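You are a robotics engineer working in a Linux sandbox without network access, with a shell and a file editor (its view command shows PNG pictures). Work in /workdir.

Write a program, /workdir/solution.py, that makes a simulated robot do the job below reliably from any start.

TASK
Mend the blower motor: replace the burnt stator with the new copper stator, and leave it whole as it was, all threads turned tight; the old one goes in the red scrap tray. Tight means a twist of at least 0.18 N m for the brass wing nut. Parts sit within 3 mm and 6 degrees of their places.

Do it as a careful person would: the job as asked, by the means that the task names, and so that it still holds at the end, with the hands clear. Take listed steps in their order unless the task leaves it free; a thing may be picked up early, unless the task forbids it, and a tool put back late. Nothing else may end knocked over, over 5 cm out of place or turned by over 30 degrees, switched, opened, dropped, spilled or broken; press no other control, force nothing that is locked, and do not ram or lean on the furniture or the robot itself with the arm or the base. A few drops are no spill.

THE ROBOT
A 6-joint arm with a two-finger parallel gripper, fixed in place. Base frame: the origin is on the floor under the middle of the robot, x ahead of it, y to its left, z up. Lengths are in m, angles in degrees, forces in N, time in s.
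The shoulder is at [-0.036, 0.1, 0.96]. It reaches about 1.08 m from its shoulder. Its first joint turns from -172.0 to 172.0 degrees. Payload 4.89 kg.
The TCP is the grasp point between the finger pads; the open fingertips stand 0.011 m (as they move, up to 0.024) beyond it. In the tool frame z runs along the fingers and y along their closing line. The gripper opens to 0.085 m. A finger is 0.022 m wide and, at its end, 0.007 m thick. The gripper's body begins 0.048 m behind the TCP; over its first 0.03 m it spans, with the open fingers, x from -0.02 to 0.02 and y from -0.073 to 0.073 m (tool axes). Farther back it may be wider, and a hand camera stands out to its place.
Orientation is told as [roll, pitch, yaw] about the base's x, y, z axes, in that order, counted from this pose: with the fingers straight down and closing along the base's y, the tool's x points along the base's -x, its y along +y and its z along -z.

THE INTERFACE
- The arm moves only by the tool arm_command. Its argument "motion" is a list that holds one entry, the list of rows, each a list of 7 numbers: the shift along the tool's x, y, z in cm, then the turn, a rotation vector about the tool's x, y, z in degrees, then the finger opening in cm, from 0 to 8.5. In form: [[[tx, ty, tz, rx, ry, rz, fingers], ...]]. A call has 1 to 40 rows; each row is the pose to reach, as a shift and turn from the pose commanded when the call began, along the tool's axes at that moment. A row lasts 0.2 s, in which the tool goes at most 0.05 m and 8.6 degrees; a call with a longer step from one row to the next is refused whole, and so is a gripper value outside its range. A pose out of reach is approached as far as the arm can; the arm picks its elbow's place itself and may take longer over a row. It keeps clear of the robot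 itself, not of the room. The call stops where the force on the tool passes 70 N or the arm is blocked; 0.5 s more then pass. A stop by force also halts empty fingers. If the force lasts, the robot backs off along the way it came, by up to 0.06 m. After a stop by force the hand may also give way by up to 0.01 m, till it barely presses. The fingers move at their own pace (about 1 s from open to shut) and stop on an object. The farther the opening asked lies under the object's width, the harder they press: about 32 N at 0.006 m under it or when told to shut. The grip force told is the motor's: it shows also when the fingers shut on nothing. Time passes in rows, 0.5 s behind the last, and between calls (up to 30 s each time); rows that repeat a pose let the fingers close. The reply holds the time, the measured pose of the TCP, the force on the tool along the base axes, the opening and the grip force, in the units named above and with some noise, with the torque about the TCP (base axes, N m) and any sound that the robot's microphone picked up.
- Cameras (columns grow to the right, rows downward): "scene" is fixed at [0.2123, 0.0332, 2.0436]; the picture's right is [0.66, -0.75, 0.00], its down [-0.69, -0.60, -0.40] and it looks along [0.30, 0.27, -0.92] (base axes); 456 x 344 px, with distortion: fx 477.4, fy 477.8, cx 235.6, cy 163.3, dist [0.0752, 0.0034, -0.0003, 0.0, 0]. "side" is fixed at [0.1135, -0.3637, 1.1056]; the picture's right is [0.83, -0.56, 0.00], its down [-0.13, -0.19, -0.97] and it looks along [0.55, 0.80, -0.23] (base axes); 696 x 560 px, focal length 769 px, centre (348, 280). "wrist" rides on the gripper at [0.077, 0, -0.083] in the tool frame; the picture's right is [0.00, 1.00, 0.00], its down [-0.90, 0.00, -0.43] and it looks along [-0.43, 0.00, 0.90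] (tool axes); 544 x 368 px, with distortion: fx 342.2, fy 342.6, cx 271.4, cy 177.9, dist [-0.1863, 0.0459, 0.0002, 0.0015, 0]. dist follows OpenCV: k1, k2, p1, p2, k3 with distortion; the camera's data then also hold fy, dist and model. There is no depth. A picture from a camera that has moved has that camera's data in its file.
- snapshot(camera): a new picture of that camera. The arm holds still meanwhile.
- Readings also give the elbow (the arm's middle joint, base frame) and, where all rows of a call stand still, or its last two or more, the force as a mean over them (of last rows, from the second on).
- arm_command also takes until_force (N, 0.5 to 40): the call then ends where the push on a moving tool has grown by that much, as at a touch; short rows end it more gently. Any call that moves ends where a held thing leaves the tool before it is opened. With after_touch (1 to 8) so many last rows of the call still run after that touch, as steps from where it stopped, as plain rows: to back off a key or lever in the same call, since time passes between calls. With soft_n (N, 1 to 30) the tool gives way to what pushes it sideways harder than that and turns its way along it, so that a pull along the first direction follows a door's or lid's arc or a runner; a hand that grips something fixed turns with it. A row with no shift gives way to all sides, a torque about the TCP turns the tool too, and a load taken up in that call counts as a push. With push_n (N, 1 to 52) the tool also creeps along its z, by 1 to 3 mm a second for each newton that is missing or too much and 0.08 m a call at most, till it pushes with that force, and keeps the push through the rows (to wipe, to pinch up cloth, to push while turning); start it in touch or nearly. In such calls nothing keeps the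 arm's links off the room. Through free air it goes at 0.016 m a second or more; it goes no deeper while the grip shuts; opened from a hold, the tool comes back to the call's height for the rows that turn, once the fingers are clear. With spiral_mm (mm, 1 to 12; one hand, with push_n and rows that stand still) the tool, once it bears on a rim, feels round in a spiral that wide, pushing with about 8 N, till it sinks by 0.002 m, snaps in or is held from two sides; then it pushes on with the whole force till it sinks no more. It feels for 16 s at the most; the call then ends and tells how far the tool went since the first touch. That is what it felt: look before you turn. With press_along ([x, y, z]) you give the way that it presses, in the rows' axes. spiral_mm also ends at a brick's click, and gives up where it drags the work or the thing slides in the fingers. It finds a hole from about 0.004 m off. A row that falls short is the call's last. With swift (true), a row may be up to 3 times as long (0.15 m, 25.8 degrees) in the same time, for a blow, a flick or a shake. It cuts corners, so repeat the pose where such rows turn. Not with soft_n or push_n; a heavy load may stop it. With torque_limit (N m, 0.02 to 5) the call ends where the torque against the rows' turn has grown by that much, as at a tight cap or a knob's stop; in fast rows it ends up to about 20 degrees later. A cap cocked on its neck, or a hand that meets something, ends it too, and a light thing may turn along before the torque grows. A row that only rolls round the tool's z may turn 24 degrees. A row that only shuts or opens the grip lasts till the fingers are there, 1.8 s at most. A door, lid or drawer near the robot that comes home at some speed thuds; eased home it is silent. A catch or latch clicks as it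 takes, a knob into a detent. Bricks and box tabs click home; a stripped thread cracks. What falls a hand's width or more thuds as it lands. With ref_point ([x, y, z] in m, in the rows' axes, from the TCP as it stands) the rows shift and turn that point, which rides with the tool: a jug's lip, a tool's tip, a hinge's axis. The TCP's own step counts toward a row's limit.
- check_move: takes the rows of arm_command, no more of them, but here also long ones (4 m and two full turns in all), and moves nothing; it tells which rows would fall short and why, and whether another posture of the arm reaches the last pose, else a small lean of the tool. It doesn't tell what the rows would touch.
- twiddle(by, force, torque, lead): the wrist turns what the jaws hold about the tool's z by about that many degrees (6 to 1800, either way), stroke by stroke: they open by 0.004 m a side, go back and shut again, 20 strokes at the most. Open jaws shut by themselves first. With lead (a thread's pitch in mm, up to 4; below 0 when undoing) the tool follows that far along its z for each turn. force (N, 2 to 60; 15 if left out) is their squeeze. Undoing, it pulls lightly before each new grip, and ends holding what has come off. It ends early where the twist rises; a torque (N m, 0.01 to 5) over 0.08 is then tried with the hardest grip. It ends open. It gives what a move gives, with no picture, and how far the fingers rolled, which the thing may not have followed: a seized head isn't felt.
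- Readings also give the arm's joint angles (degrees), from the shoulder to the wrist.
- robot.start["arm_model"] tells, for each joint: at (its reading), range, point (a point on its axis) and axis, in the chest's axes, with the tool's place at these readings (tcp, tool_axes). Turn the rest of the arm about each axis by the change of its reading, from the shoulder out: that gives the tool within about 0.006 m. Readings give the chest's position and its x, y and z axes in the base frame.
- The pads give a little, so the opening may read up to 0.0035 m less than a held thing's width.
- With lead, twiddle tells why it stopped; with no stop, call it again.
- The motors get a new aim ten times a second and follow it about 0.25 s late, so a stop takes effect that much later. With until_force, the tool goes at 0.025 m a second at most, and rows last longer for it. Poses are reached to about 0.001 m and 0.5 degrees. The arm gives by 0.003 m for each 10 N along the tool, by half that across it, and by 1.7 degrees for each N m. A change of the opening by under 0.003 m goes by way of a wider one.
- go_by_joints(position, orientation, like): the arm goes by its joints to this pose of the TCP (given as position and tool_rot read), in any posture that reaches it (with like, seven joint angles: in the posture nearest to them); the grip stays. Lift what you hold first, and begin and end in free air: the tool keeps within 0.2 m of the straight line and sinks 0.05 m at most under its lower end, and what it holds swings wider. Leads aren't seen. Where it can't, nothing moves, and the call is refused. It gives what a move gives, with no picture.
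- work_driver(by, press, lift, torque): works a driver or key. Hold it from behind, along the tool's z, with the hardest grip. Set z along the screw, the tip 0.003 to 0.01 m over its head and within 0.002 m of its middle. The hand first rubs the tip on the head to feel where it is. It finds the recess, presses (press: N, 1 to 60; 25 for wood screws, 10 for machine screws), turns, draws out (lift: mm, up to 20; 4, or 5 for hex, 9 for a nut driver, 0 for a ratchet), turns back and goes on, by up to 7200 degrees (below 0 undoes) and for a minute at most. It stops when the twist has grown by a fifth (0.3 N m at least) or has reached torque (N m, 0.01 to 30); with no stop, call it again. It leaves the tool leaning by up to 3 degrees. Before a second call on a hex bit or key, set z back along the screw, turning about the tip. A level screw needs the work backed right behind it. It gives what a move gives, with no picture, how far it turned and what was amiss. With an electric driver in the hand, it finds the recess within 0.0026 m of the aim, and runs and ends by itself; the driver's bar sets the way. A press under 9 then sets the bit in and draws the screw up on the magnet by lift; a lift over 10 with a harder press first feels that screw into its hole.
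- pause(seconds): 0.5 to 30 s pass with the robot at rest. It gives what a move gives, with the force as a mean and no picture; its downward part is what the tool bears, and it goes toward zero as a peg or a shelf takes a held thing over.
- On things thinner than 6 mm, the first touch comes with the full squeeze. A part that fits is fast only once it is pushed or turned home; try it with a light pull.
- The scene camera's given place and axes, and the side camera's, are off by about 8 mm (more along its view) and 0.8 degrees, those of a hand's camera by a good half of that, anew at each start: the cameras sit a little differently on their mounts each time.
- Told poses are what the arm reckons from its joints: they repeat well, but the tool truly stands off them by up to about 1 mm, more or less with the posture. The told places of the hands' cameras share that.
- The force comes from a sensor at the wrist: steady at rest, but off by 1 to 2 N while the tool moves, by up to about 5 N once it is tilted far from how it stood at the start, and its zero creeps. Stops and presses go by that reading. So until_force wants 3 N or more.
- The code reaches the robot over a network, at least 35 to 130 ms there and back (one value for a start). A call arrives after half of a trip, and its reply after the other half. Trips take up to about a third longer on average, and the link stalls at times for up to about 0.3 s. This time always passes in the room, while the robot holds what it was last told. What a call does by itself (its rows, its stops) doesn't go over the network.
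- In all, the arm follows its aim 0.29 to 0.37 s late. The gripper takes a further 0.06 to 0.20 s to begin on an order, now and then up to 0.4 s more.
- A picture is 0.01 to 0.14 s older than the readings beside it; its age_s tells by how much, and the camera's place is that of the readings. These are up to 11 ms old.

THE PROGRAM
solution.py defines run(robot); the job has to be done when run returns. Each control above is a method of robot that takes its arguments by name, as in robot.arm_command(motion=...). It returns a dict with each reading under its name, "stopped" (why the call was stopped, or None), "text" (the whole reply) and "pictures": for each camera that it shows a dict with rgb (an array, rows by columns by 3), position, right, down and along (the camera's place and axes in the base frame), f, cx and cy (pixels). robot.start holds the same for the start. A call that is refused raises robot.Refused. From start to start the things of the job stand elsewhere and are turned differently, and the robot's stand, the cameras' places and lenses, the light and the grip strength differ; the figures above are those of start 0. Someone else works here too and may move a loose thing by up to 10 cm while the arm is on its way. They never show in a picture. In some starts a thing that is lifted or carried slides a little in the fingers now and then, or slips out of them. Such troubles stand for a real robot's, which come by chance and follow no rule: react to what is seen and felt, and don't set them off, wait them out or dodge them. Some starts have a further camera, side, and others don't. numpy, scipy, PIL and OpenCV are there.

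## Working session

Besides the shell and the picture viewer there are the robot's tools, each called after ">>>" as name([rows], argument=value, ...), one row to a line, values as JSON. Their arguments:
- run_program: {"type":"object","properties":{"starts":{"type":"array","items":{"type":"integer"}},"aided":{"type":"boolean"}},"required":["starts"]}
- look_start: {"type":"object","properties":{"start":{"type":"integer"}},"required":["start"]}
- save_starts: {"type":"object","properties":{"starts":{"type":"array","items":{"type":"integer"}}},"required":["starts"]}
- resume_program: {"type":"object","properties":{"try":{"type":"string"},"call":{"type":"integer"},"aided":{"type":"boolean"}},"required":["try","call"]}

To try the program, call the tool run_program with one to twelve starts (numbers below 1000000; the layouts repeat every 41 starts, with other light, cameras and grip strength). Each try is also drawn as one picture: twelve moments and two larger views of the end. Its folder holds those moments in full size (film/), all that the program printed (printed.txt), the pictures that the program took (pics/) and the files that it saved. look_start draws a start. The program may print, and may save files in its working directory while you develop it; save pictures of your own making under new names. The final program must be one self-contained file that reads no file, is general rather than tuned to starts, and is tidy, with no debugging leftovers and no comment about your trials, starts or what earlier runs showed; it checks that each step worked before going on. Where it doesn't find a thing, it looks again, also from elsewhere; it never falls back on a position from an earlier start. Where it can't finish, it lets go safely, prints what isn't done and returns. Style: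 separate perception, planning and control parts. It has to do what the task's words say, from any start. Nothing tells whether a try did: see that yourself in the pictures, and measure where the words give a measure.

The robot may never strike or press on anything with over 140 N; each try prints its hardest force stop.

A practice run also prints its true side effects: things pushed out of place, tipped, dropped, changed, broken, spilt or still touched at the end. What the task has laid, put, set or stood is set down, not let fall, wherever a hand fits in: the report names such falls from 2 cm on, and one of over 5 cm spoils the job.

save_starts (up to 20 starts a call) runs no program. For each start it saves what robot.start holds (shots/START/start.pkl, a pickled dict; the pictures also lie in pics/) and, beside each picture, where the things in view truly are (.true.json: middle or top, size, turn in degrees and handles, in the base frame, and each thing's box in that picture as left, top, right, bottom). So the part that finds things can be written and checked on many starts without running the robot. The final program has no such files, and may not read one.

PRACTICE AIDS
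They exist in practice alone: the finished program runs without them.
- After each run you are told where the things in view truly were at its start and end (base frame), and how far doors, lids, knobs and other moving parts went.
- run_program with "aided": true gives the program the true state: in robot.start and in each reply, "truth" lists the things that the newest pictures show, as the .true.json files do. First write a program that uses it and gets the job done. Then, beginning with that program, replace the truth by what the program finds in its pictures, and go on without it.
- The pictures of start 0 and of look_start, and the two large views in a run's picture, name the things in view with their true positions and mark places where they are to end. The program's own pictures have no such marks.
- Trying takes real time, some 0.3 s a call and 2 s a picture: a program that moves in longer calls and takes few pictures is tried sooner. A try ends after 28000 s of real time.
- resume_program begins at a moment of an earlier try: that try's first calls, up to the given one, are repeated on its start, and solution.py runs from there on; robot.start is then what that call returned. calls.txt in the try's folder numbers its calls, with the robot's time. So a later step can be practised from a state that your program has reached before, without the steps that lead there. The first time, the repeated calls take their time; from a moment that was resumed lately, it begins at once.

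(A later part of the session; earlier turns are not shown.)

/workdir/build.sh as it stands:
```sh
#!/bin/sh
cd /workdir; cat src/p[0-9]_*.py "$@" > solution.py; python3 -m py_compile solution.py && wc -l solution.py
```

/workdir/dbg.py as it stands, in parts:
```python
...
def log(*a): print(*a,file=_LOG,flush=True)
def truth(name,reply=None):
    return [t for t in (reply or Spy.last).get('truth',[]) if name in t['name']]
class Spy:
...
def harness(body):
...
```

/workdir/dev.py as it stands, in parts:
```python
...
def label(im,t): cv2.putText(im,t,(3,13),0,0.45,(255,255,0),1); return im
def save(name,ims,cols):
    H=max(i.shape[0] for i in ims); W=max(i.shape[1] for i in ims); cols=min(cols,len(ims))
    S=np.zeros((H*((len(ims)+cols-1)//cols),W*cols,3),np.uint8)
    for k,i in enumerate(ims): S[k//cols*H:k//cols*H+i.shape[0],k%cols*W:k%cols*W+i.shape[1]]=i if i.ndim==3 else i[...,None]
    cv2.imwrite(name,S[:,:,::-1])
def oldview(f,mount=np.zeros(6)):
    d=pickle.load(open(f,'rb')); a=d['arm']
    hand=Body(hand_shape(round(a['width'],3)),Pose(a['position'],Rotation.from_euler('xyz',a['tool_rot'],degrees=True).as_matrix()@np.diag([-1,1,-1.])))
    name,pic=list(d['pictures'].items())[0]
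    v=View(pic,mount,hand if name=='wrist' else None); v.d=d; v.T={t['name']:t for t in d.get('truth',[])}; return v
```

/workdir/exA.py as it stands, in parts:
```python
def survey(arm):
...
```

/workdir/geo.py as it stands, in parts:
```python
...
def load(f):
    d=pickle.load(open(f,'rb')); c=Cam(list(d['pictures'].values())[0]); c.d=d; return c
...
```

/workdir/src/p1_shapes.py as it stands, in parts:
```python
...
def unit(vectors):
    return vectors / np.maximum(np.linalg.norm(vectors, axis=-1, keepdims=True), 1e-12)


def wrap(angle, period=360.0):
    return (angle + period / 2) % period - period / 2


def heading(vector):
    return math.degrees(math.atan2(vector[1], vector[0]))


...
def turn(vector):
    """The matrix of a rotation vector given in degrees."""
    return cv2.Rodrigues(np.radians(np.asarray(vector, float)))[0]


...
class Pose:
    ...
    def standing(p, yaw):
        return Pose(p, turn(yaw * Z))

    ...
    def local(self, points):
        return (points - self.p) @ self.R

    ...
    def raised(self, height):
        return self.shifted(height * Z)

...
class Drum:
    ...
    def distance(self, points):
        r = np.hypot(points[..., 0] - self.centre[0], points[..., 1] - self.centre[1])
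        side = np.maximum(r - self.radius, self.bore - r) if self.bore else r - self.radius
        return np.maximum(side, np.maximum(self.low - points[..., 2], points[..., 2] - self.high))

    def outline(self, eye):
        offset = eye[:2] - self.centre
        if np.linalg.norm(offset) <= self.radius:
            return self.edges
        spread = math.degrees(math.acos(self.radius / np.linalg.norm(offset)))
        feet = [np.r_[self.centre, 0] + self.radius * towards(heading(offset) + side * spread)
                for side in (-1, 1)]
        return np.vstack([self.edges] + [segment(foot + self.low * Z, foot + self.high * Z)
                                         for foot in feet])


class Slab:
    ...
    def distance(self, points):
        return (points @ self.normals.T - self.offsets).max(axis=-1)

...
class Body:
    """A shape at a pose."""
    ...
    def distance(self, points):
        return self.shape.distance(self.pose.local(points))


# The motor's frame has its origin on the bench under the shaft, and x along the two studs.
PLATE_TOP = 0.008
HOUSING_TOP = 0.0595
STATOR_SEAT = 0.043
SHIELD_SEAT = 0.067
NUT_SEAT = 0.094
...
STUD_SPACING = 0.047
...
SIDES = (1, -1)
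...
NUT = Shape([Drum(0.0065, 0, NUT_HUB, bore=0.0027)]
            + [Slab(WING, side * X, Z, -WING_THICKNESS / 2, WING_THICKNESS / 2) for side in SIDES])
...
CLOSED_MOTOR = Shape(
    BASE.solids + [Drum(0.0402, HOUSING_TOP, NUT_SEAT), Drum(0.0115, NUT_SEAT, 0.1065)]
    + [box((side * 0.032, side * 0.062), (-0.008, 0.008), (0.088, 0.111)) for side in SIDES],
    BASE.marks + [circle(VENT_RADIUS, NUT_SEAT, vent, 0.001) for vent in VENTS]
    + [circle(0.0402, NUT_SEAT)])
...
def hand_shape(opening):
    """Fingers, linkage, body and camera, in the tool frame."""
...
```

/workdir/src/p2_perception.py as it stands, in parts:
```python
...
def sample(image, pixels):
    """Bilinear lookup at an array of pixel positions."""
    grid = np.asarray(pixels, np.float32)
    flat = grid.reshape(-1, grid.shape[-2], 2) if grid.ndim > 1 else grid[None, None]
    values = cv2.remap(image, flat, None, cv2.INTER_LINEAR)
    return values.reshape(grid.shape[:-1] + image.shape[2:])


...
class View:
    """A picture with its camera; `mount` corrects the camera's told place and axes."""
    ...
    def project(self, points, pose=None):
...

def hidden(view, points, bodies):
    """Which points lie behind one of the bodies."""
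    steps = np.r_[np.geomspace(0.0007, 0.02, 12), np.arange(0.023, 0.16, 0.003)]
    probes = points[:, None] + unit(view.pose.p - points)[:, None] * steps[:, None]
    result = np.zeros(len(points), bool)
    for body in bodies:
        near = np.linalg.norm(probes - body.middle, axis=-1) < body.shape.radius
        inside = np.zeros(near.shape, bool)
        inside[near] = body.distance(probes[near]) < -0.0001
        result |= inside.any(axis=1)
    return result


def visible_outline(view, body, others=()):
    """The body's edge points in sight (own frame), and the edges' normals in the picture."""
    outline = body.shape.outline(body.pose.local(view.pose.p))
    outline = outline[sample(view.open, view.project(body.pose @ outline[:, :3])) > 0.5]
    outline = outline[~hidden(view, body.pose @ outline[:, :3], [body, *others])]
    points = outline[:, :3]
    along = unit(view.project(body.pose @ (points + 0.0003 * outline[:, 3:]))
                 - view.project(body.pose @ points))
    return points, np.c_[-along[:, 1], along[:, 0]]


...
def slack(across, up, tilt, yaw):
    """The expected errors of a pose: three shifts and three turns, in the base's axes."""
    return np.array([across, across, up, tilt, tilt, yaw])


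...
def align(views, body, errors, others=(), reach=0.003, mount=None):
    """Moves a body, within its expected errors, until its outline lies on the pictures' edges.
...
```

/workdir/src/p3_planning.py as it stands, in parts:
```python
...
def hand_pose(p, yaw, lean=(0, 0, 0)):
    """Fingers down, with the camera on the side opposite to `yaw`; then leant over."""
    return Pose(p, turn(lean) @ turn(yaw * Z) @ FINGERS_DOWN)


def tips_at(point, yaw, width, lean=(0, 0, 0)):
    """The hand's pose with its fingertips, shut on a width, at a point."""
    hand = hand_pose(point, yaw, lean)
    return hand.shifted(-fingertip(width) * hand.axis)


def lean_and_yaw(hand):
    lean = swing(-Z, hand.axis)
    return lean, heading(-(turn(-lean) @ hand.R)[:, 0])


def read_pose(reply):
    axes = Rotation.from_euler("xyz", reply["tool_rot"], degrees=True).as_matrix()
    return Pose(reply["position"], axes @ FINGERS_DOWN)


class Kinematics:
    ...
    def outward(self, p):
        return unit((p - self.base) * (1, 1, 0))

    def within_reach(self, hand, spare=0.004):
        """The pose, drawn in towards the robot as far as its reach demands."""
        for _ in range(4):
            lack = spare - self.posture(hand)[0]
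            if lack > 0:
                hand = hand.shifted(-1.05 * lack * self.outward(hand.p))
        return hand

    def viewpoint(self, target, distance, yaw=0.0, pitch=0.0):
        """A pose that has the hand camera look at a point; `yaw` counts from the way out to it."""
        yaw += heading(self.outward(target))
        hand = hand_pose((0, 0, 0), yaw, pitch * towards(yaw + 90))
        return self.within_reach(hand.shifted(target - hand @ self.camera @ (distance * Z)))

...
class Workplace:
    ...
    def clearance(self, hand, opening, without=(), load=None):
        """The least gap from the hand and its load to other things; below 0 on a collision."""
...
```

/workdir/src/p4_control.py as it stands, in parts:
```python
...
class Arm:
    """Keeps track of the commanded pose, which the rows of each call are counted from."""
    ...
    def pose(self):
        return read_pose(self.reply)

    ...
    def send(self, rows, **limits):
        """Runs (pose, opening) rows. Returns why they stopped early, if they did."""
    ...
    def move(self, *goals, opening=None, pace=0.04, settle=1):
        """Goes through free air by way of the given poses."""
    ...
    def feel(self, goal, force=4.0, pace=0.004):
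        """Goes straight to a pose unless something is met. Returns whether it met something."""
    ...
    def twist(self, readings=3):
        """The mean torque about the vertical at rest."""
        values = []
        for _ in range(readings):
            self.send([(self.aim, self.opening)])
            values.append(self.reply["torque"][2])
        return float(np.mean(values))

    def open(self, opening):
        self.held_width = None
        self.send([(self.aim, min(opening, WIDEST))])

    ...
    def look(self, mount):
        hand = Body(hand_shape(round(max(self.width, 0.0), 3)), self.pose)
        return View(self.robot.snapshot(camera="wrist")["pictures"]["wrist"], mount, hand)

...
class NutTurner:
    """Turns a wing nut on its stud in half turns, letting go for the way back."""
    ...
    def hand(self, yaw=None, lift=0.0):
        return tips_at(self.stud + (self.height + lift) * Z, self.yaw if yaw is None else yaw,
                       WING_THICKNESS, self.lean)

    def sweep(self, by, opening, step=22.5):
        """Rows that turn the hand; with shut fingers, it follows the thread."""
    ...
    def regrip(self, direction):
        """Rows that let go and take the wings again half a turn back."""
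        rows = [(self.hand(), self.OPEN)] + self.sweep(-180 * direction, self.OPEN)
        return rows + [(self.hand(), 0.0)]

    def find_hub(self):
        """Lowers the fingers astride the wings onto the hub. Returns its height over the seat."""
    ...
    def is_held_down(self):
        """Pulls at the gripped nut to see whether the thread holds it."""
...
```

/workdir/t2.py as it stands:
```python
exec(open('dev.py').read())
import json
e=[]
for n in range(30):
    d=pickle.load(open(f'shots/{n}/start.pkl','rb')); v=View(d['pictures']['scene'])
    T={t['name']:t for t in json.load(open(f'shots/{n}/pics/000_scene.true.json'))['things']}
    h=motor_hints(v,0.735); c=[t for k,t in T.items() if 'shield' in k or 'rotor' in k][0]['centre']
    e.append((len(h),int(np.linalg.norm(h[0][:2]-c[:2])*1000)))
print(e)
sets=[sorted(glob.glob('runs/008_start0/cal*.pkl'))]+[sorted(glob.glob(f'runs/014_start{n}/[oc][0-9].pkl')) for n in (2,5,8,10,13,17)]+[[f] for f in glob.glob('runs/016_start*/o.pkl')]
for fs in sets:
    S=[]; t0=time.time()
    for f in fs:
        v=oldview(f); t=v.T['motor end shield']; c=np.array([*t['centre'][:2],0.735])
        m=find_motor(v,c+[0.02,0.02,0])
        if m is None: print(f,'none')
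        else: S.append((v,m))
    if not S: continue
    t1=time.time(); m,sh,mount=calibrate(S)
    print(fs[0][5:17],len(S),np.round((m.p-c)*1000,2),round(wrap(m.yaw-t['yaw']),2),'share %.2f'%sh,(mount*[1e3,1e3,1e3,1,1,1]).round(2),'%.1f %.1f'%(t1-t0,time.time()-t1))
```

```bash
cd /workdir && for n in 0 8 5; do echo == $n; grep "^CAL\|^NUT\|^hub\|^open tw" runs/017_start$n/log.txt | cut -c1-150; grep "^twist" runs/017_start$n/log.txt | python3 -c "
import sys,re
for l in sys.stdin:
    a=l.split(); y=re.findall(r'\], (-?[\d.]+)\)',l); print(f'{a[1]}:{float(a[2]):.2f}({y[0][:-2]},{y[1][:-2]})',end=' ')
"; echo; grep "^back.*stopped\|^stroke 1[1-9]" runs/017_start$n/log.txt | cut -c1-50; done; sed -n '/^NUT -1/,/^stroke 3/p' runs/017_start8/log.txt | cut -c1-150;  sed -n '/^stroke 11/,/^back 3/p' runs/017_start5/log.txt | cut -c1-170 | head -24
```

```text
== 0
CAL 6 [-0.541  -0.0521 -0.3001] -0.013249663247648868 0.9142569303512573 [-0.0038 -0.0045  0.0022 -0.4049  0.3322  0.2369]
NUT 1 [0.6794 0.3829 0.8287] [ 0. -0.  0.]
hub -4.7698556001054757e-05
open twist -0.013333333333333334
NUT -1 [0.6795 0.4769 0.8287] [ 0. -0.  0.]
hub -0.0001461857642568367
open twist -0.02
-81.5:-0.06(-90,-82) -84.5:0.08(-90,-84) -87.5:0.13(-90,-87) -90.5:0.15(-90,-90) -93.5:0.20(-90,-93) -96.5:0.18(-90,-95) -99.5:0.23(-90,-98) -102.5:0.24(-90,-101) -105.5:0.25(-90,-104) -108.5:0.54(-90,-105) -82.6:-0.06(-83,-105) -85.6:0.09(-85,-105) -88.6:0.13(-88,-105) -91.6:0.15(-91,-105) -94.6:0.19(-94,-105) -97.6:0.24(-96,-105) 
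stroke 11 [ 0.0001 -0.0001 -0.0004] [([0.68, 0.477
back 11 stopped in row 35: the torque grew by the 
stroke 11 [ 0.0001 -0.     -0.0003] [([0.68, 0.477
back 11 stopped in row 36: the torque grew by the 
== 8
CAL 5 [-0.796   0.2311 -2.1814] -0.006443117204298687 0.868148148059845 [ 0.0028 -0.0033  0.0006  0.3745  0.2956 -0.1286]
NUT 1 [0.6792 0.5832 0.8268] [ 0. -0.  0.]
hub 0.001851902140930015
open twist -0.006666666666666667
NUT -1 [0.6792 0.6772 0.8268] [ 0.8772 -0.8019  0.    ]
hub 0.0014874091131823561
open twist -0.0033333333333333335
-83.9:-0.10(-90,96) -86.9:0.09(-90,94) -89.9:0.13(-90,91) -92.9:0.13(-90,88) -95.9:0.19(-90,85) -98.9:0.23(-90,83) -101.9:0.27(-90,80) -104.9:0.26(-90,77) -107.9:0.30(-90,74) -81.0:-0.06(-81,74) -84.0:0.10(-84,74) -87.0:0.11(-86,74) -90.0:0.15(-89,74) -93.0:0.18(-92,74) -96.0:0.22(-95,74) 
stroke 11 [0.0005 0.0005 0.0002] [([0.68, 0.677, 0
stroke 12 [0.0002 0.0003 0.0006] [([0.68, 0.677, 0
back 11 stopped in row 37: the torque grew by the 
stroke 11 [-0.0001 -0.0005  0.0002] [([0.68, 0.677
back 11 stopped in row 35: the torque grew by the 
== 5
CAL 6 [1.05   0.5026 0.9249] -0.0033721569998306222 0.8986234664916992 [ 0.0012  0.0007  0.0061 -0.2246 -0.153  -0.1523]
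NUT 1 [ 0.3341 -0.7295  0.8299] [-0. -0.  0.]
hub -0.0004284831308223238
open twist 0.01
NUT -1 [ 0.4281 -0.7295  0.8299] [-0. -0.  0.]
hub -0.0003372045264584591
open twist -0.01
-7.8:-0.05(180,172) -10.8:0.04(180,169) -13.8:0.06(180,166) -16.8:0.04(180,163) -19.8:0.05(180,160) -22.8:0.03(180,158) -25.8:0.05(180,154) -28.8:0.04(180,151) -31.8:0.04(180,148) -34.8:0.04(180,145) -37.8:0.05(180,142) -40.8:0.09(180,140) -137.3:-0.01(43,136) -140.3:0.02(40,136) -143.3:0.02(37,136) -146.3:0.02(34,136) -149.3:0.01(31,136) -152.3:0.01(28,136) -155.3:0.03(25,136) -158.3:0.00(22,136) -161.3:0.01(19,136) -164.3:0.02(16,136) -167.3:0.02(13,136) -170.3:0.03(10,136) 
stroke 11 [-0.0013 -0.0003 -0.0003] [([0.427, -0.7
back 10 stopped in row 3: the torque grew by the a
stroke 11 [-0.0008 -0.0002 -0.0001] [([0.427, -0.7
back 10 stopped in row 29: the torque grew by the 
NUT -1 [0.6792 0.6772 0.8268] [ 0.8772 -0.8019  0.    ]
  122 t289 5  [0.6704, 0.669, 0.9062] [0.7, 0.8, -89.5] F [-0.5, -0.2, -0.5] Tz 0.0 w 0.0101 0.1  
  123 t291 4  [0.678, 0.6768, 0.8731] [0.7, 0.8, -89.6] F [-0.5, -0.2, -0.5] Tz 0.01 w 0.0101 0.0  
  124 t292 2  [0.678, 0.6769, 0.8733] [0.7, 0.8, -89.6] F [-0.47, -0.28, -0.62] Tz 0.01 w 0.0101 0.1  
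  125 t295 13 {'until_force': 3} [0.678, 0.6767, 0.8618] [0.7, 0.8, -89.6] F [-0.5, -0.2, -0.2] Tz 0.0 w 0.0101 0.0 stopped in row 12: the force on th
  126 t296 2  [0.678, 0.6767, 0.8618] [0.7, 0.8, -89.6] F [-0.53, -0.21, -0.11] Tz 0.0 w 0.0101 0.1  
  127 t297 2  [0.678, 0.6766, 0.8618] [0.7, 0.8, -89.6] F [-0.4, -0.3, -0.2] Tz 0.0 w 0.0101 0.0  
hub 0.0014874091131823561
  128 t298 1  [0.6795, 0.6767, 0.8633] [0.9, 0.8, -89.7] F [2.1, 0.34, -0.46] Tz -0.06 w 0.0032 23.0  
  129 t300 2  [0.6795, 0.6767, 0.8633] [0.9, 0.8, -89.7] F [3.75, 0.93, -0.2] Tz -0.08 w 0.0032 22.6  
  130 t302 9  [0.6796, 0.6766, 0.8638] [-0.9, -1.0, 90.4] F [1.0, -2.8, 1.8] Tz -0.03 w 0.0032 22.2  
stroke 0 [ 0.0007 -0.0003  0.0009] [([0.68, 0.677, 0.838], 90.0), ([0.68, 0.583, 0.837], 74.0)]
  131 t306 11  [0.6793, 0.6768, 0.8628] [1.0, 1.1, -89.8] F [1.23, 0.04, -0.84] Tz -0.01 w 0.004 26.7  
  132 t309 9  [0.6789, 0.6765, 0.8638] [-1.1, -1.0, 90.5] F [3.6, 0.8, 0.3] Tz -0.04 w 0.0032 22.9  
stroke 1 [ 0.     -0.0004  0.0005] [([0.68, 0.677, 0.838], -90.0), ([0.68, 0.583, 0.837], 74.0)]
  133 t314 11  [0.6792, 0.6763, 0.8632] [0.9, 1.1, -89.7] F [1.13, -0.29, -0.76] Tz -0.01 w 0.0032 23.1  
  134 t316 9  [0.6793, 0.6771, 0.8639] [-1.1, -1.1, 90.4] F [2.8, 0.5, -0.8] Tz -0.02 w 0.0032 22.4  
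stroke 2 [0.0004 0.0002 0.0002] [([0.68, 0.677, 0.839], 90.0), ([0.68, 0.583, 0.837], 74.0)]
  135 t320 11  [0.6793, 0.6767, 0.8635] [0.9, 1.2, -89.4] F [1.4, -0.01, -0.8] Tz 0.01 w 0.0032 22.6  
  136 t323 9  [0.6794, 0.6769, 0.864] [-0.7, -1.0, 90.6] F [2.5, -0.6, -1.0] Tz -0.01 w 0.0032 22.2  
stroke 3 [ 0.0005  0.     -0.0001] [([0.68, 0.677, 0.839], -90.0), ([0.68, 0.583, 0.837], 74.0)]
stroke 11 [-0.0013 -0.0003 -0.0003] [([0.427, -0.73, 0.837], 180.0), ([0.333, -0.73, 0.842], 180.0)]
  48 t126 2  [0.3328, -0.7298, 0.8682] [-0.2, 0.0, 0.0] F [-2.76, -1.15, 0.09] Tz -0.03 w 0.003 34.0  
  49 t127 2  [0.3334, -0.7296, 0.8712] [-0.2, 0.1, 0.2] F [-1.7, -0.9, -0.8] Tz -0.02 w 0.003 33.1  
  50 t128 2  [0.3334, -0.7296, 0.8712] [-0.2, 0.1, 0.1] F [-1.87, -0.65, -0.49] Tz -0.01 w 0.003 32.8  
  51 snap wrist held
  52 t130 2  [0.3331, -0.7299, 0.8683] [-0.2, 0.0, 0.0] F [-1.1, -0.6, 2.4] Tz 0.02 w 0.003 33.5  
  53 t133 9 {'torque_limit': 0.08} [0.3344, -0.7301, 0.8677] [-0.1, 0.1, -179.8] F [0.6, -1.0, -0.1] Tz 0.03 w 0.003 32.4  
back 0 None [([0.427, -0.73, 0.837], 180.0), ([0.333, -0.73, 0.842], 0.0)]
  54 t137 11  [0.3341, -0.7301, 0.8678] [0.0, 0.0, -0.2] F [0.19, -0.27, 0.18] Tz 0.01 w 0.003 33.3  
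  55 t141 9 {'torque_limit': 0.08} [0.3331, -0.73, 0.8675] [0.1, -0.2, 179.8] F [-2.9, -1.4, 0.1] Tz 0.04 w 0.003 33.3  
back 1 None [([0.427, -0.73, 0.837], 180.0), ([0.333, -0.73, 0.841], 180.0)]
  56 t145 11  [0.3338, -0.7299, 0.8679] [-0.1, -0.1, 0.1] F [0.36, -1.11, -0.08] Tz 0.04 w 0.003 33.8  
  57 t148 9 {'torque_limit': 0.08} [0.3334, -0.73, 0.8675] [0.2, -0.1, 180.0] F [-0.7, -2.5, 0.3] Tz 0.06 w 0.003 33.6  
back 2 None [([0.427, -0.73, 0.837], 180.0), ([0.333, -0.73, 0.841], 0.0)]
  58 t152 11  [0.3342, -0.73, 0.8673] [0.0, 0.0, 0.0] F [0.4, -0.68, 0.11] Tz 0.01 w 0.003 33.2  
  59 t156 9 {'torque_limit': 0.08} [0.3333, -0.7299, 0.8669] [0.2, -0.2, -179.9] F [-2.7, -1.1, 0.3] Tz 0.03 w 0.003 32.9  
back 3 None [([0.427, -0.73, 0.837], 180.0), ([0.333, -0.73, 0.841], -180.0)]
stroke 11 [-0.0008 -0.0002 -0.0001] [([0.427, -0.73, 0.842], -180.0), ([0.333, -0.73, 0.838], 136.0)]
  162 t371 2  [0.4273, -0.7297, 0.8685] [-0.1, 0.2, 0.5] F [-2.24, -0.89, -0.3] Tz 0.01 w 0.003 33.7  
  163 t372 2  [0.4276, -0.7294, 0.8706] [-0.1, 0.2, 0.5] F [-2.3, -0.7, -0.9] Tz -0.02 w 0.003 33.4  
  164 t373 2  [0.4276, -0.7294, 0.8706] [-0.1, 0.2, 0.5] F [-2.43, -0.62, -0.86] Tz -0.02 w 0.003 33.3  
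  165 snap wrist held
  166 t374 2  [0.4274, -0.7297, 0.8688] [-0.1, 0.2, 0.5] F [-3.7, -0.7, 1.7] Tz -0.01 w 0.003 33.4  
  167 t377 9 {'torque_limit': 0.08} [0.4282, -0.7298, 0.8681] [0.1, 0.2, 180.0] F [-0.1, -3.1, -0.2] Tz 0.05 w 0.003 32.7  
```

```bash
cd /workdir
python3 - <<'E'
s=open('src/p1_shapes.py').read()
s=s.replace('''    def outline(self, eye):
        offset = eye[:2]''','''    def hit(self, eye, rays):
        """How far each ray goes before it meets the solid."""
        offset = eye[:2] - self.centre
        a = rays[:, 0] ** 2 + rays[:, 1] ** 2 + 1e-12
        b = rays[:, :2] @ offset / a

        def within(radius):
            square = b * b - (offset @ offset - radius ** 2) / a
            half = np.where(square > 0, np.sqrt(abs(square)), -1.0)
            return -b - half, -b + half

        low, high = ((z - eye[2]) / (rays[:, 2] + 1e-12) for z in (self.low, self.high))
        enter, leave = within(self.radius)
        enter = np.maximum(enter, np.minimum(low, high))
        leave = np.minimum(leave, np.maximum(low, high))
        if self.bore:
            into, out = within(self.bore)
            enter = np.where((into < enter) & (enter < out), out, enter)
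        return np.where((0 < enter) & (enter < leave), enter, np.inf)

    def outline(self, eye):
        offset = eye[:2]''')
s=s.replace('''    def outline(self, eye):
        return self.edges
''','''    def hit(self, eye, rays):
        slopes = self.normals @ rays.T + 1e-12
        lengths = (self.offsets - self.normals @ eye)[:, None] / slopes
        enter = np.where(slopes < 0, lengths, -np.inf).max(axis=0)
        leave = np.where(slopes > 0, lengths, np.inf).min(axis=0)
        return np.where((0 < enter) & (enter < leave), enter, np.inf)

    def outline(self, eye):
        return self.edges
''')
s=s.replace('''        return self.shape.distance(self.pose.local(points))
''','''        return self.shape.distance(self.pose.local(points))

    def hits(self, eye, rays):
        """How far each ray goes before it meets each of the solids."""
        eye, rays = self.pose.local(eye), rays @ self.pose.R
        return np.array([solid.hit(eye, rays) for solid in self.shape.solids])
''')
open('src/p1_shapes.py','w').write(s)
s=open('src/p2_perception.py').read()
a=s.index("def hidden("); b=s.index("def visible_outline")
s=s[:a]+'''def depth(view, rays, bodies):
    """How far each ray goes before it meets one of the bodies."""
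    nearest = np.full(len(rays), np.inf)
    for body in bodies:
        offset = body.middle - view.pose.p
        if len(rays) and (offset @ offset - (rays @ offset) ** 2).min() < body.shape.radius ** 2:
            nearest = np.minimum(nearest, body.hits(view.pose.p, rays).min(axis=0))
    return nearest


'''+s[b:]
s=s.replace('''    outline = outline[~hidden(view, body.pose @ outline[:, :3], [body, *others])]
''','''    rays = body.pose @ outline[:, :3] - view.pose.p
    outline = outline[depth(view, unit(rays), [body, *others]) > np.linalg.norm(rays, axis=1) - 5e-4]
''')
s=s.replace("""    grid = np.asarray(pixels, np.float32)
""","""    grid = np.asarray(pixels, np.float32)
    if not grid.size:
        return np.zeros(grid.shape[:-1] + image.shape[2:], image.dtype)
""")
open('src/p2_perception.py','w').write(s)
E
python3 t2.py | sed -n 2,8p
cat > exB.py <<'E'


def take_nut(arm,W,side):
    K=arm.kinematics; M=W.motor
    stud=M@np.array([side*STUD_SPACING,0,NUT_SEAT]); T=NutTurner(arm,stud,M.yaw)
    if T.yaw>T.ahead-20: T.yaw-=180
    arm.move(K.within_reach(T.hand(lift=0.045)),opening=T.STRADDLE); arm.move(T.hand(lift=0.012))
    log('hub',T.find_hub()); arm.send([(T.hand(),0)])
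    for k in range(20):
        arm.send(T.sweep(180,0))
        if k>=11 and not T.is_held_down(): break
        arm.send(T.regrip(1))
    arm.move(K.within_reach(T.hand(lift=0.014),0.001)); return T
def body(robot):
    arm=Arm(robot); K=arm.kinematics; rng=np.random.default_rng(int(abs(arm.pose.p[0])*1e4))
    W,mount,off=survey(arm); M=W.motor; z0=M.p[2]
    T=take_nut(arm,W,-1); Spy.tag='held0'; arm.look(mount)
    def nut():
        ts=[t for t in truth('nut') if np.linalg.norm(M.local(np.array(t['centre']))-[STUD_SPACING,0,0.102])>0.008]
        return ts[0] if ts else None
    for k in range(14):
        h=rng.choice([0.02,0.05,0.08,0.11]); spot=M@np.array([rng.uniform(-0.1,-0.05),rng.uniform(-0.12,-0.1),0])
        yaw=heading(K.outward(spot))+rng.uniform(-60,60) 
        arm.move(K.within_reach(hand_pose([*arm.aim.p[:2],z0+0.15],lean_and_yaw(arm.aim)[1])),hand_pose(spot+0.15*Z,yaw),hand_pose(spot+(h+0.034)*Z,yaw))
        Spy.tag='held'; arm.look(mount); arm.open(0.012); arm.open(0.05)
        arm.move(K.viewpoint(spot,0.3),opening=0.06); Spy.tag='far'; arm.look(mount); t=nut(); log('DROP',h,M.local(spot),t and (M.local(np.array(t['centre'])),t))
        if t is None: break
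        c=np.array(t['centre'])+off
        for yw,d,p in ((0,0.17,0),(70,0.17,0),(-60,0.17,20)):
            g=K.viewpoint(c,d,yw,p)
            if W.clearance(g,0.06)<0.02 or np.linalg.norm(M.local(g.p)[:2])<0.1: g=K.viewpoint(c,0.27,yw,p)
            arm.move(g); Spy.tag='near'; arm.look(mount)
        t=nut()
        if t is None: break
        c=np.array(t['centre'])+off; az=heading(K.outward(c)); up=t['tilt']<10
        yaw=az+wrap(t['yaw']+(0 if up else 90)-az,180); g=tips_at([*c[:2],c[2]+0.002 if up else max(z0+0.0015,c[2]-0.006)],yaw,0.003 if up else 0.03)
        W.bodies['shield']=Body(CLOSED_MOTOR,M)
        if W.clearance(g,0.045,[])<-0.002 and np.linalg.norm(M.local(c)[:2])<0.11: log('too near'); break
        arm.move(K.within_reach(g.raised(0.15)),opening=0.02 if up else 0.045); arm.move(g.raised(0.025)); Spy.tag='pre'; arm.look(mount); arm.feel(g); arm.open(0); log('GRIP',arm.width); Spy.tag='grip'; arm.look(mount)
        arm.move(g.raised(0.03)); log('after',nut())
        if arm.width<0.001: log('missed')
run=harness(body)
E
sed -n '1,/return W,mount,off/p' exA.py > exS.py; ./build.sh dbg.py exS.py exB.py
```

```text
008_start0/c 7 [-0.5   0.05  0.07] -0.44 share 0.91 [-3.09 -4.75  1.5  -0.54  0.13  0.61] 0.7 0.3
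014_start2/c 5 [-0.87 -1.74 -0.18] -0.21 share 0.88 [ 2.83 -2.82  2.3  -0.68 -0.12  0.05] 0.4 0.1
014_start5/c 5 [1.01 0.54 1.03] 0.0 share 0.88 [ 1.34  0.84  5.7  -0.19 -0.18 -0.18] 0.4 0.1
014_start8/c 5 [-0.65  0.33 -0.29] 0.11 share 0.87 [ 2.78 -2.55 -1.36  0.33  0.3  -0.25] 0.4 0.2
014_start10/ 5 [ 0.06 -0.29 -0.19] 0.16 share 0.88 [-1.1  -0.2  -3.23 -0.21  0.51 -0.06] 0.4 0.2
014_start13/ 5 [ 0.99 -0.8   0.08] 0.12 share 0.83 [-1.57  2.14  0.71 -0.32  0.38 -0.11] 0.4 0.2
014_start17/ 5 [-0.08 -0.82 -0.3 ] 0.17 share 0.89 [  4.82   2.26 -14.17  -0.59   0.12   0.17] 0.4 0.2
1077 solution.py
```

>>> run_program(starts=[1,3,7,12,20,24], aided=true)

```text
start 1: the program ran to its end; ended at 549 s after 312 calls; force stops 0; side effects: motor nut is still touched; picture: runs/018_start1/film.png
truly, at the start (base frame, m): new copper stator middle [0.784, 0.445, 0.754], turned -54.0 degrees; motor rotor middle [0.672, 0.502, 0.818], turned -45.0 degrees; motor end shield middle [0.672, 0.502, 0.821], turned -45.0 degrees; brass wing nut middle [0.638, 0.536, 0.837], turned -45.0 degrees; brass wing nut middle [0.705, 0.469, 0.837], turned -45.0 degrees; burnt stator middle [0.672, 0.502, 0.797], turned -45.0 degrees; motor scrap top [0.732, 0.281, 0.739], turned -59.0 degrees; red scrap tray middle [0.732, 0.281, 0.749], turned -59.0 degrees
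truly, at the end (base frame, m): new copper stator middle [0.784, 0.445, 0.754], turned -54.0 degrees; motor rotor middle [0.672, 0.502, 0.818], turned -45.0 degrees; motor end shield middle [0.672, 0.502, 0.822], turned -45.0 degrees; brass wing nut middle [0.535, 0.484, 0.773], turned -110.0 degrees; brass wing nut middle [0.705, 0.469, 0.837], turned -45.0 degrees; burnt stator middle [0.672, 0.502, 0.797], turned -45.0 degrees; motor scrap top [0.732, 0.281, 0.739], turned -59.0 degrees; rotor block middle [0.615, 0.679, 0.747], turned -45.0 degrees; red scrap tray middle [0.732, 0.281, 0.749], turned -59.0 degrees; blower motor leaflet middle [0.87, 0.659, 0.868], turned -46.0 degrees
calls 312 t 548.6 cpu 5

start 3: the program ran to its end; ended at 535 s after 312 calls; force stops 0; side effects: motor nut is still touched; picture: runs/018_start3/film.png
truly, at the start (base frame, m): new copper stator middle [0.771, 0.366, 0.754], turned -65.0 degrees; motor rotor middle [0.73, 0.48, 0.818], turned -90.0 degrees; motor end shield middle [0.73, 0.48, 0.821], turned -90.0 degrees; brass wing nut middle [0.73, 0.527, 0.837], turned -90.0 degrees; brass wing nut middle [0.73, 0.433, 0.837], turned -90.0 degrees; burnt stator middle [0.73, 0.48, 0.797], turned -90.0 degrees; motor scrap top [0.695, 0.205, 0.739], turned -117.0 degrees
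truly, at the end (base frame, m): new copper stator middle [0.771, 0.366, 0.754], turned -65.0 degrees; motor rotor middle [0.73, 0.48, 0.818], turned -90.0 degrees; motor end shield middle [0.73, 0.48, 0.822], turned -90.0 degrees; brass wing nut middle [0.622, 0.536, 0.773], turned -115.0 degrees; brass wing nut middle [0.73, 0.433, 0.837], turned -90.0 degrees; burnt stator middle [0.73, 0.48, 0.797], turned -90.0 degrees; motor scrap top [0.695, 0.205, 0.739], turned -117.0 degrees; rotor block middle [0.815, 0.645, 0.747], turned -90.0 degrees; blower motor leaflet middle [0.969, 0.557, 0.868], turned -90.0 degrees; red scrap tray middle [0.695, 0.205, 0.749], turned -117.0 degrees
calls 312 t 535.2 cpu 5

start 7: the program ran to its end; ended at 561 s after 312 calls; force stops 0; side effects: motor nut is still touched; picture: runs/018_start7/film.png
truly, at the start (base frame, m): new copper stator middle [0.902, -0.04, 0.754], turned 106.0 degrees; motor rotor middle [0.83, 0.08, 0.818], turned -90.0 degrees; motor end shield middle [0.83, 0.08, 0.821], turned -90.0 degrees; brass wing nut middle [0.83, 0.127, 0.837], turned -90.0 degrees; brass wing nut middle [0.83, 0.033, 0.837], turned -90.0 degrees; burnt stator middle [0.83, 0.08, 0.797], turned -90.0 degrees; motor scrap top [0.751, -0.181, 0.739], turned -79.0 degrees; red scrap tray middle [0.751, -0.181, 0.749], turned -79.0 degrees
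truly, at the end (base frame, m): new copper stator middle [0.902, -0.04, 0.754], turned 106.0 degrees; motor rotor middle [0.83, 0.08, 0.818], turned -90.0 degrees; motor end shield middle [0.83, 0.08, 0.822], turned -90.0 degrees; brass wing nut middle [0.727, 0.146, 0.773], turned -126.0 degrees; brass wing nut middle [0.83, 0.033, 0.837], turned -90.0 degrees; burnt stator middle [0.83, 0.08, 0.797], turned -90.0 degrees; motor scrap top [0.751, -0.181, 0.739], turned -79.0 degrees; rotor block middle [0.915, 0.245, 0.747], turned -90.0 degrees; red scrap tray middle [0.751, -0.181, 0.749], turned -79.0 degrees; blower motor leaflet middle [1.085, 0.047, 0.868], turned -91.0 degrees
calls 312 t 561.1 cpu 5

start 12: the program ran to its end; ended at 533 s after 312 calls; force stops 0; side effects: motor nut is still touched; picture: runs/018_start12/film.png
truly, at the start (base frame, m): new copper stator middle [0.598, 0.369, 0.754], turned 165.0 degrees; motor rotor middle [0.68, 0.48, 0.818], turned -90.0 degrees; motor end shield middle [0.68, 0.48, 0.821], turned -90.0 degrees; brass wing nut middle [0.68, 0.527, 0.837], turned -90.0 degrees; brass wing nut middle [0.68, 0.433, 0.837], turned -90.0 degrees; burnt stator middle [0.68, 0.48, 0.797], turned -90.0 degrees; motor scrap top [0.695, 0.19, 0.739], turned -81.0 degrees
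truly, at the end (base frame, m): new copper stator middle [0.598, 0.369, 0.754], turned 165.0 degrees; motor rotor middle [0.68, 0.48, 0.818], turned -90.0 degrees; motor end shield middle [0.68, 0.48, 0.822], turned -90.0 degrees; brass wing nut middle [0.564, 0.534, 0.773], turned -146.0 degrees; brass wing nut middle [0.68, 0.433, 0.837], turned -90.0 degrees; burnt stator middle [0.68, 0.48, 0.797], turned -90.0 degrees; motor scrap top [0.695, 0.19, 0.739], turned -81.0 degrees; rotor block middle [0.765, 0.645, 0.747], turned -90.0 degrees; red scrap tray middle [0.695, 0.19, 0.749], turned -81.0 degrees; blower motor leaflet middle [0.941, 0.468, 0.868], turned -91.0 degrees
calls 312 t 533.0 cpu 5

start 20: the program ran to its end; ended at 399 s after 216 calls; force stops 0; side effects: none; picture: runs/018_start20/film.png
truly, at the start (base frame, m): new copper stator middle [0.646, 0.405, 0.754], turned -151.0 degrees; motor rotor middle [0.78, 0.48, 0.818], turned -90.0 degrees; motor end shield middle [0.78, 0.48, 0.821], turned -90.0 degrees; brass wing nut middle [0.78, 0.527, 0.837], turned -90.0 degrees; brass wing nut middle [0.78, 0.433, 0.837], turned -90.0 degrees; burnt stator middle [0.78, 0.48, 0.797], turned -90.0 degrees; motor scrap top [0.805, 0.295, 0.739], turned 26.0 degrees
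truly, at the end (base frame, m): new copper stator middle [0.646, 0.405, 0.754], turned -151.0 degrees; motor rotor middle [0.78, 0.48, 0.818], turned -90.0 degrees; motor end shield middle [0.78, 0.48, 0.822], turned -90.0 degrees; brass wing nut middle [0.707, 0.513, 0.741], turned 109.0 degrees; brass wing nut middle [0.78, 0.433, 0.837], turned -90.0 degrees; burnt stator middle [0.78, 0.48, 0.797], turned -90.0 degrees; motor scrap top [0.805, 0.295, 0.739], turned 26.0 degrees; rotor block middle [0.865, 0.645, 0.747], turned -90.0 degrees; red scrap tray middle [0.805, 0.295, 0.749], turned 26.0 degrees; blower motor leaflet middle [1.018, 0.501, 0.868], turned -91.0 degrees
calls 216 t 399.2 cpu 4

start 24: the program ran to its end; ended at 543 s after 318 calls; force stops 0; side effects: motor nut is still touched; picture: runs/018_start24/film.png
truly, at the start (base frame, m): new copper stator middle [0.801, 0.398, 0.754], turned -94.0 degrees; motor rotor middle [0.73, 0.53, 0.818], turned -90.0 degrees; motor end shield middle [0.73, 0.53, 0.821], turned -90.0 degrees; brass wing nut middle [0.73, 0.577, 0.837], turned -90.0 degrees; brass wing nut middle [0.73, 0.483, 0.837], turned -90.0 degrees; burnt stator middle [0.73, 0.53, 0.797], turned -90.0 degrees; motor scrap top [0.661, 0.376, 0.739], turned -116.0 degrees; green lead middle [0.63, 0.035, 0.738]; green plug middle [0.727, 0.061, 0.741], turned -90.0 degrees; green plug middle [0.727, 0.009, 0.741], turned -90.0 degrees; red lead middle [0.629, -0.105, 0.738]; red scrap tray middle [0.661, 0.376, 0.749], turned -116.0 degrees; red plug middle [0.727, -0.079, 0.741], turned -90.0 degrees
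truly, at the end (base frame, m): new copper stator middle [0.801, 0.398, 0.754], turned -94.0 degrees; motor rotor middle [0.73, 0.53, 0.818], turned -90.0 degrees; motor end shield middle [0.73, 0.53, 0.822], turned -90.0 degrees; brass wing nut middle [0.615, 0.592, 0.772], turned 39.0 degrees; brass wing nut middle [0.73, 0.483, 0.837], turned -90.0 degrees; burnt stator middle [0.73, 0.53, 0.797], turned -90.0 degrees; motor scrap top [0.661, 0.376, 0.739], turned -116.0 degrees; red scrap tray middle [0.661, 0.376, 0.749], turned -116.0 degrees; rotor block middle [0.815, 0.695, 0.747], turned -90.0 degrees; blower motor leaflet middle [0.965, 0.556, 0.868], turned -90.0 degrees
calls 318 t 543.1 cpu 5
```

```bash
cd /workdir; cat >> dev.py <<'E'
def tape(run):
    """yields (index, tag, View, truth list) for wrist snapshots, with the calibrated mount"""
    import re
    T=pickle.load(open(run+'/tape.pkl','rb')); L=open(run+'/log.txt').read()
    m=re.search(r'^CAL \d+ \[(.*?)\] (\S+) (\S+) \[(.*?)\]',L,re.M)
    off=np.array(m[1].split(),float)/1000; mount=np.array(m[4].split(),float)
    t=[t for t in T[0][2]['truth'] if 'shield' in t['name']][0]; M=Pose.standing(np.array([*t['centre'][:2],0.735])+off,t['yaw']+float(m[2]))
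    last=T[0][2]; out=[]
    for i,e in enumerate(T[1:],1):
        if e[0]=='snapshot':
            if e[1]['camera']=='wrist': out.append((i,e[3],(lambda e=e,last=last: View(e[2]['pictures']['wrist'],mount,Body(hand_shape(round(max(0,last['width']),3)),read_pose(last)))),e[2].get('truth',[])))
        elif e[0]!='check_move': last=e[2]
    return M,off,out
E
cat > t6.py <<'E'
import re,glob,numpy as np
for f in sorted(glob.glob('runs/018_*/log.txt')):
    o=[]
    for l in open(f):
        if l.startswith('DROP'):
            m=re.findall(r'\[([^\]]*)\]',l); a=np.array(m[0].split(),float); b=np.array(m[1].split(),float)
            o.append(f"{l.split()[1][2:]}:{np.linalg.norm((a-b)[:2])*1000:.0f}mm/{re.search(r'tilt.: (\S+),',l)[1]}/{b[2]*1000:.0f}")
        if l.startswith('GRIP'): o[-1]+=f"/w{float(l.split()[1])*1000:.0f}"
    print(f[5:16],' '.join(o))
E
python3 t6.py; grep -h "left the tool\|^CAL" runs/018_*/log.txt | cut -c1-160
cat > t7.py <<'E'
exec(open('dev.py').read())
ims=[]
for run in sorted(glob.glob('runs/018_*')):
    M,off,S=tape(run); n=0
    for i,tag,vf,tr in S:
        ts=[t for t in tr if 'nut' in t['name'] and t['centre'][2]<0.8 and t['tilt']>10]
        if tag in('near','pre','grip') and ts and n<10:
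            v=vf(); c=v.project(np.array(ts[0]['centre'])+off).astype(int); c=np.clip(c,55,[489,313]); n+=1
            ims.append(label(cv2.resize(v.rgb[c[1]-55:c[1]+55,c[0]-55:c[0]+55],None,fx=1.6,fy=1.6,interpolation=cv2.INTER_CUBIC),f"{run[14:]} {i} {ts[0]['tilt']}"))
save('v/a.png',ims[:40],10)
E
python3 t7.py
```

```text
CAL 6 [-0.1046  0.3041  0.8221] 0.16503708924483362 0.9126256704330444 [ 0.0003 -0.0026  0.0019 -0.3058  0.0631  0.1472]
CAL 6 [ 0.2803 -0.3947  0.0928] -0.016325298828490986 0.8896828293800354 [-0.001   0.0012 -0.0005 -0.0814 -0.2489 -0.1891]
CAL 5 [-0.4504  0.3618 -0.9878] -0.013443288961354938 0.8950784206390381 [-0.0029 -0.0041 -0.0011 -0.2601 -0.3534 -0.1662]
  167 t321 19  [0.6649, 0.5531, 0.7973] [0.2, 0.2, 32.9] F [0.7, 1.4, 0.0] Tz 0.0 w 0.0 22.6 stopped in row 2: the held thing left the tool; the commande 
  204 t380 3  [0.7084, 0.509, 0.7806] [-0.1, 0.1, 2.8] F [0.6, 1.3, 1.0] Tz 0.01 w 0.0 22.7 stopped in row 3: the held thing left the tool; the commande 
CAL 6 [-0.2838 -0.2622 -1.5972] 0.002529261989081988 0.8797029852867126 [-0.002   0.0022 -0.0016 -0.2067  0.3786 -0.1052]
CAL 6 [ 0.6119 -0.1327  0.597 ] 0.020362823275405617 0.8507564067840576 [ 0.0029  0.0007 -0.0131 -0.0706  0.3731 -0.042 ]
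CAL 6 [ 0.1158 -0.1646  0.2611] 0.03034527059003267 0.8724875450134277 [ 0.0009  0.0027  0.005  -0.0548  0.4342  0.2498]Traceback (most recent call last):
  File "/workdir/t6.py", line 6, in <module>
    m=re.findall(r'\[([^\]]*)\]',l); a=np.array(m[0].split(),float); b=np.array(m[1].split(),float)
                                                                       ~~~~~~~~^^^^^^^^^^^^^^^^^^^^
ValueError: could not convert string to float: '-0.0969,'
```

View /workdir/v/a.png

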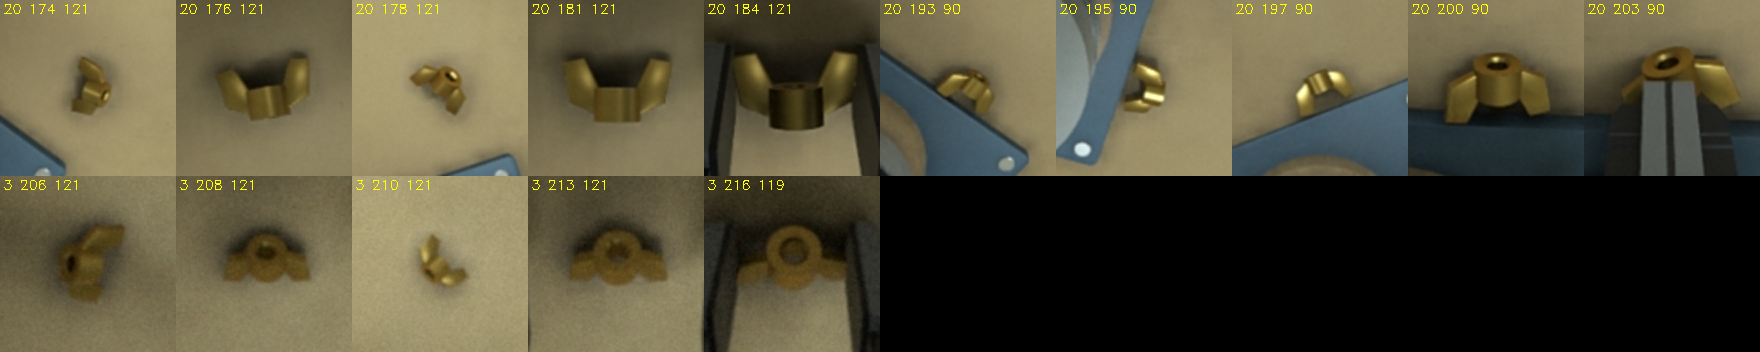

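```bash
cd /workdir && sed -i "s/m\[1\].split()/m[1].replace(',',' ').split()/" t6.py; python3 t6.py; sed -n '/^  16[4-9] /p;/^  20[0-4] /p' runs/018_start20/log.txt | cut -c1-170
```

```text
018_start1/ 02:2mm/0/7/w3 05:1mm/0/7/w3 08:1mm/0/7/w3 11:1mm/0/7/w3 11:1mm/0/7/w3 05:1mm/0/7/w3 11:1mm/0/7/w3 08:1mm/0/7/w3 11:2mm/0/7/w3 05:2mm/0/7/w3 11:2mm/0/7/w3 02:3mm/0/7/w3 11:2mm/0/7/w3 08:3mm/0/7/w3
018_start12 05:1mm/0/8/w3 08:0mm/0/8/w3 08:0mm/0/8/w3 05:1mm/0/8/w3 05:0mm/0/8/w3 11:1mm/0/8/w3 11:2mm/0/8/w3 02:1mm/0/8/w3 02:1mm/0/8/w3 02:0mm/0/8/w3 11:0mm/0/8/w3 02:1mm/0/8/w3 11:1mm/0/8/w3 05:1mm/0/8/w3
018_start20 05:0mm/0/9/w3 05:1mm/0/9/w3 08:1mm/0/9/w3 02:1mm/0/9/w0 11:92mm/0/9/w3 08:1mm/0/9/w3 05:16mm/121/7/w30 11:55mm/90/7/w0 08:62mm/90/7
018_start24 02:1mm/0/10/w3 11:1mm/0/10/w3 02:0mm/0/10/w3 08:2mm/0/10/w3 08:1mm/0/10/w3 08:1mm/0/10/w3 05:1mm/0/10/w3 11:2mm/0/10/w3 08:0mm/0/10/w3 02:1mm/0/10/w3 08:0mm/0/10/w3 11:0mm/0/10/w3 05:2mm/0/10/w3 05:1mm/0/10/w3
018_start3/ 08:1mm/0/7/w3 02:1mm/0/7/w3 05:1mm/0/7/w3 11:0mm/0/7/w3 11:1mm/0/7/w3 08:1mm/0/7/w3 05:1mm/0/7/w3 08:1mm/0/7/w3 08:19mm/121/5/w30 05:43mm/0/7/w3 05:11mm/0/7/w3 08:1mm/0/7/w3 08:1mm/0/7/w3 08:2mm/0/7/w3
018_start7/ 11:0mm/0/8/w3 05:1mm/0/8/w3 02:1mm/0/8/w3 08:1mm/0/8/w3 08:1mm/0/8/w3 11:0mm/0/8/w3 08:1mm/0/8/w3 11:0mm/0/8/w3 02:1mm/0/8/w3 02:1mm/0/8/w3 02:1mm/0/8/w3 02:2mm/0/8/w3 11:2mm/0/8/w3 02:2mm/0/8/w3
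  164 t319 1  [0.6654, 0.5532, 0.768] [0.2, 0.1, 32.9] F [0.66, 0.83, 0.77] Tz 0.0 w 0.0032 23.7  
  165 snap wrist grip
  166 t321 3  [0.6651, 0.5532, 0.7976] [0.2, 0.1, 32.9] F [0.6, 1.1, -0.3] Tz 0.0 w 0.0 22.8  
  167 t321 19  [0.6649, 0.5531, 0.7973] [0.2, 0.2, 32.9] F [0.7, 1.4, 0.0] Tz 0.0 w 0.0 22.6 stopped in row 2: the held thing left the tool; the commande 
  168 snap wrist held
  169 t323 1  [0.665, 0.5532, 0.7978] [0.2, 0.1, 32.9] F [0.79, 1.06, 0.56] Tz 0.01 w 0.012 0.0  
  200 snap wrist pre
  201 t377 8 {'until_force': 4.0} [0.7088, 0.5099, 0.7645] [-0.1, 0.1, 2.9] F [0.6, 1.2, 1.3] Tz 0.01 w 0.0456 0.0 stopped in row 8: the force on the tool changed by as m
  202 t379 1  [0.7097, 0.5107, 0.7711] [0.1, -0.1, 2.8] F [0.28, 0.3, 6.89] Tz 0.01 w 0.0 18.2  
  203 snap wrist grip
  204 t380 3  [0.7084, 0.509, 0.7806] [-0.1, 0.1, 2.8] F [0.6, 1.3, 1.0] Tz 0.01 w 0.0 22.7 stopped in row 3: the held thing left the tool; the commande 
```

```bash
cd /workdir
cat > t8.py <<'E'
exec(open('dev.py').read())
def rect(v,P,y):
    xs,zs=np.meshgrid(np.arange(-0.02,0.02,0.0001),np.arange(0.021,-0.003,-0.0001))
    im=sample(v.rgb,v.project(P@np.stack([xs,0*xs+y,zs],-1))).copy()
    for x in range(-15,16,5): im[::4,200+x*10]=(0,255,255)
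    for z in range(0,21,5): im[210-z*10,::4]=(0,255,255)
    return im
ims=[]
mount=np.array([-0.0038,-0.0045,0.0022,-0.4049,0.3322,0.2369]); M=Pose.standing([0.6795,0.43,0.735],-90)
v=oldview('runs/008_start0/cal6.pkl',mount)
for s in SIDES: ims.append(rect(v,M@Pose([s*STUD_SPACING,0,NUT_SEAT]),-0.0016))
M,off,S=tape('runs/018_start20')
for i,tag,vf,tr in S:
    if i in (181,184):
        v=vf(); t=[t for t in tr if 'nut' in t['name'] and t['centre'][2]<0.8][0]; best=None
        for az in (t['yaw']+90,t['yaw']-90):
            R=turn(az*Z)@turn(121*X); P=Pose(np.array(t['centre'])+off-R@np.array([0,0,0.0085]),R)
            p,sh,_=align([v],Body(NUT,P),slack(0.002,0.0005,1,3),reach=0.002)
            if best is None or sh>best[0]: best=sh,p
        P=best[1]; ims.append(rect(v,P,0.0016*np.sign(P.local(v.pose.p)[1]))); print(best[0],P.tilt)
save('v/a.png',ims,4)
E
python3 t8.py
```

```text
0.18927229940891266 120.94171285670068
0.18899227678775787 120.97013561564941
```

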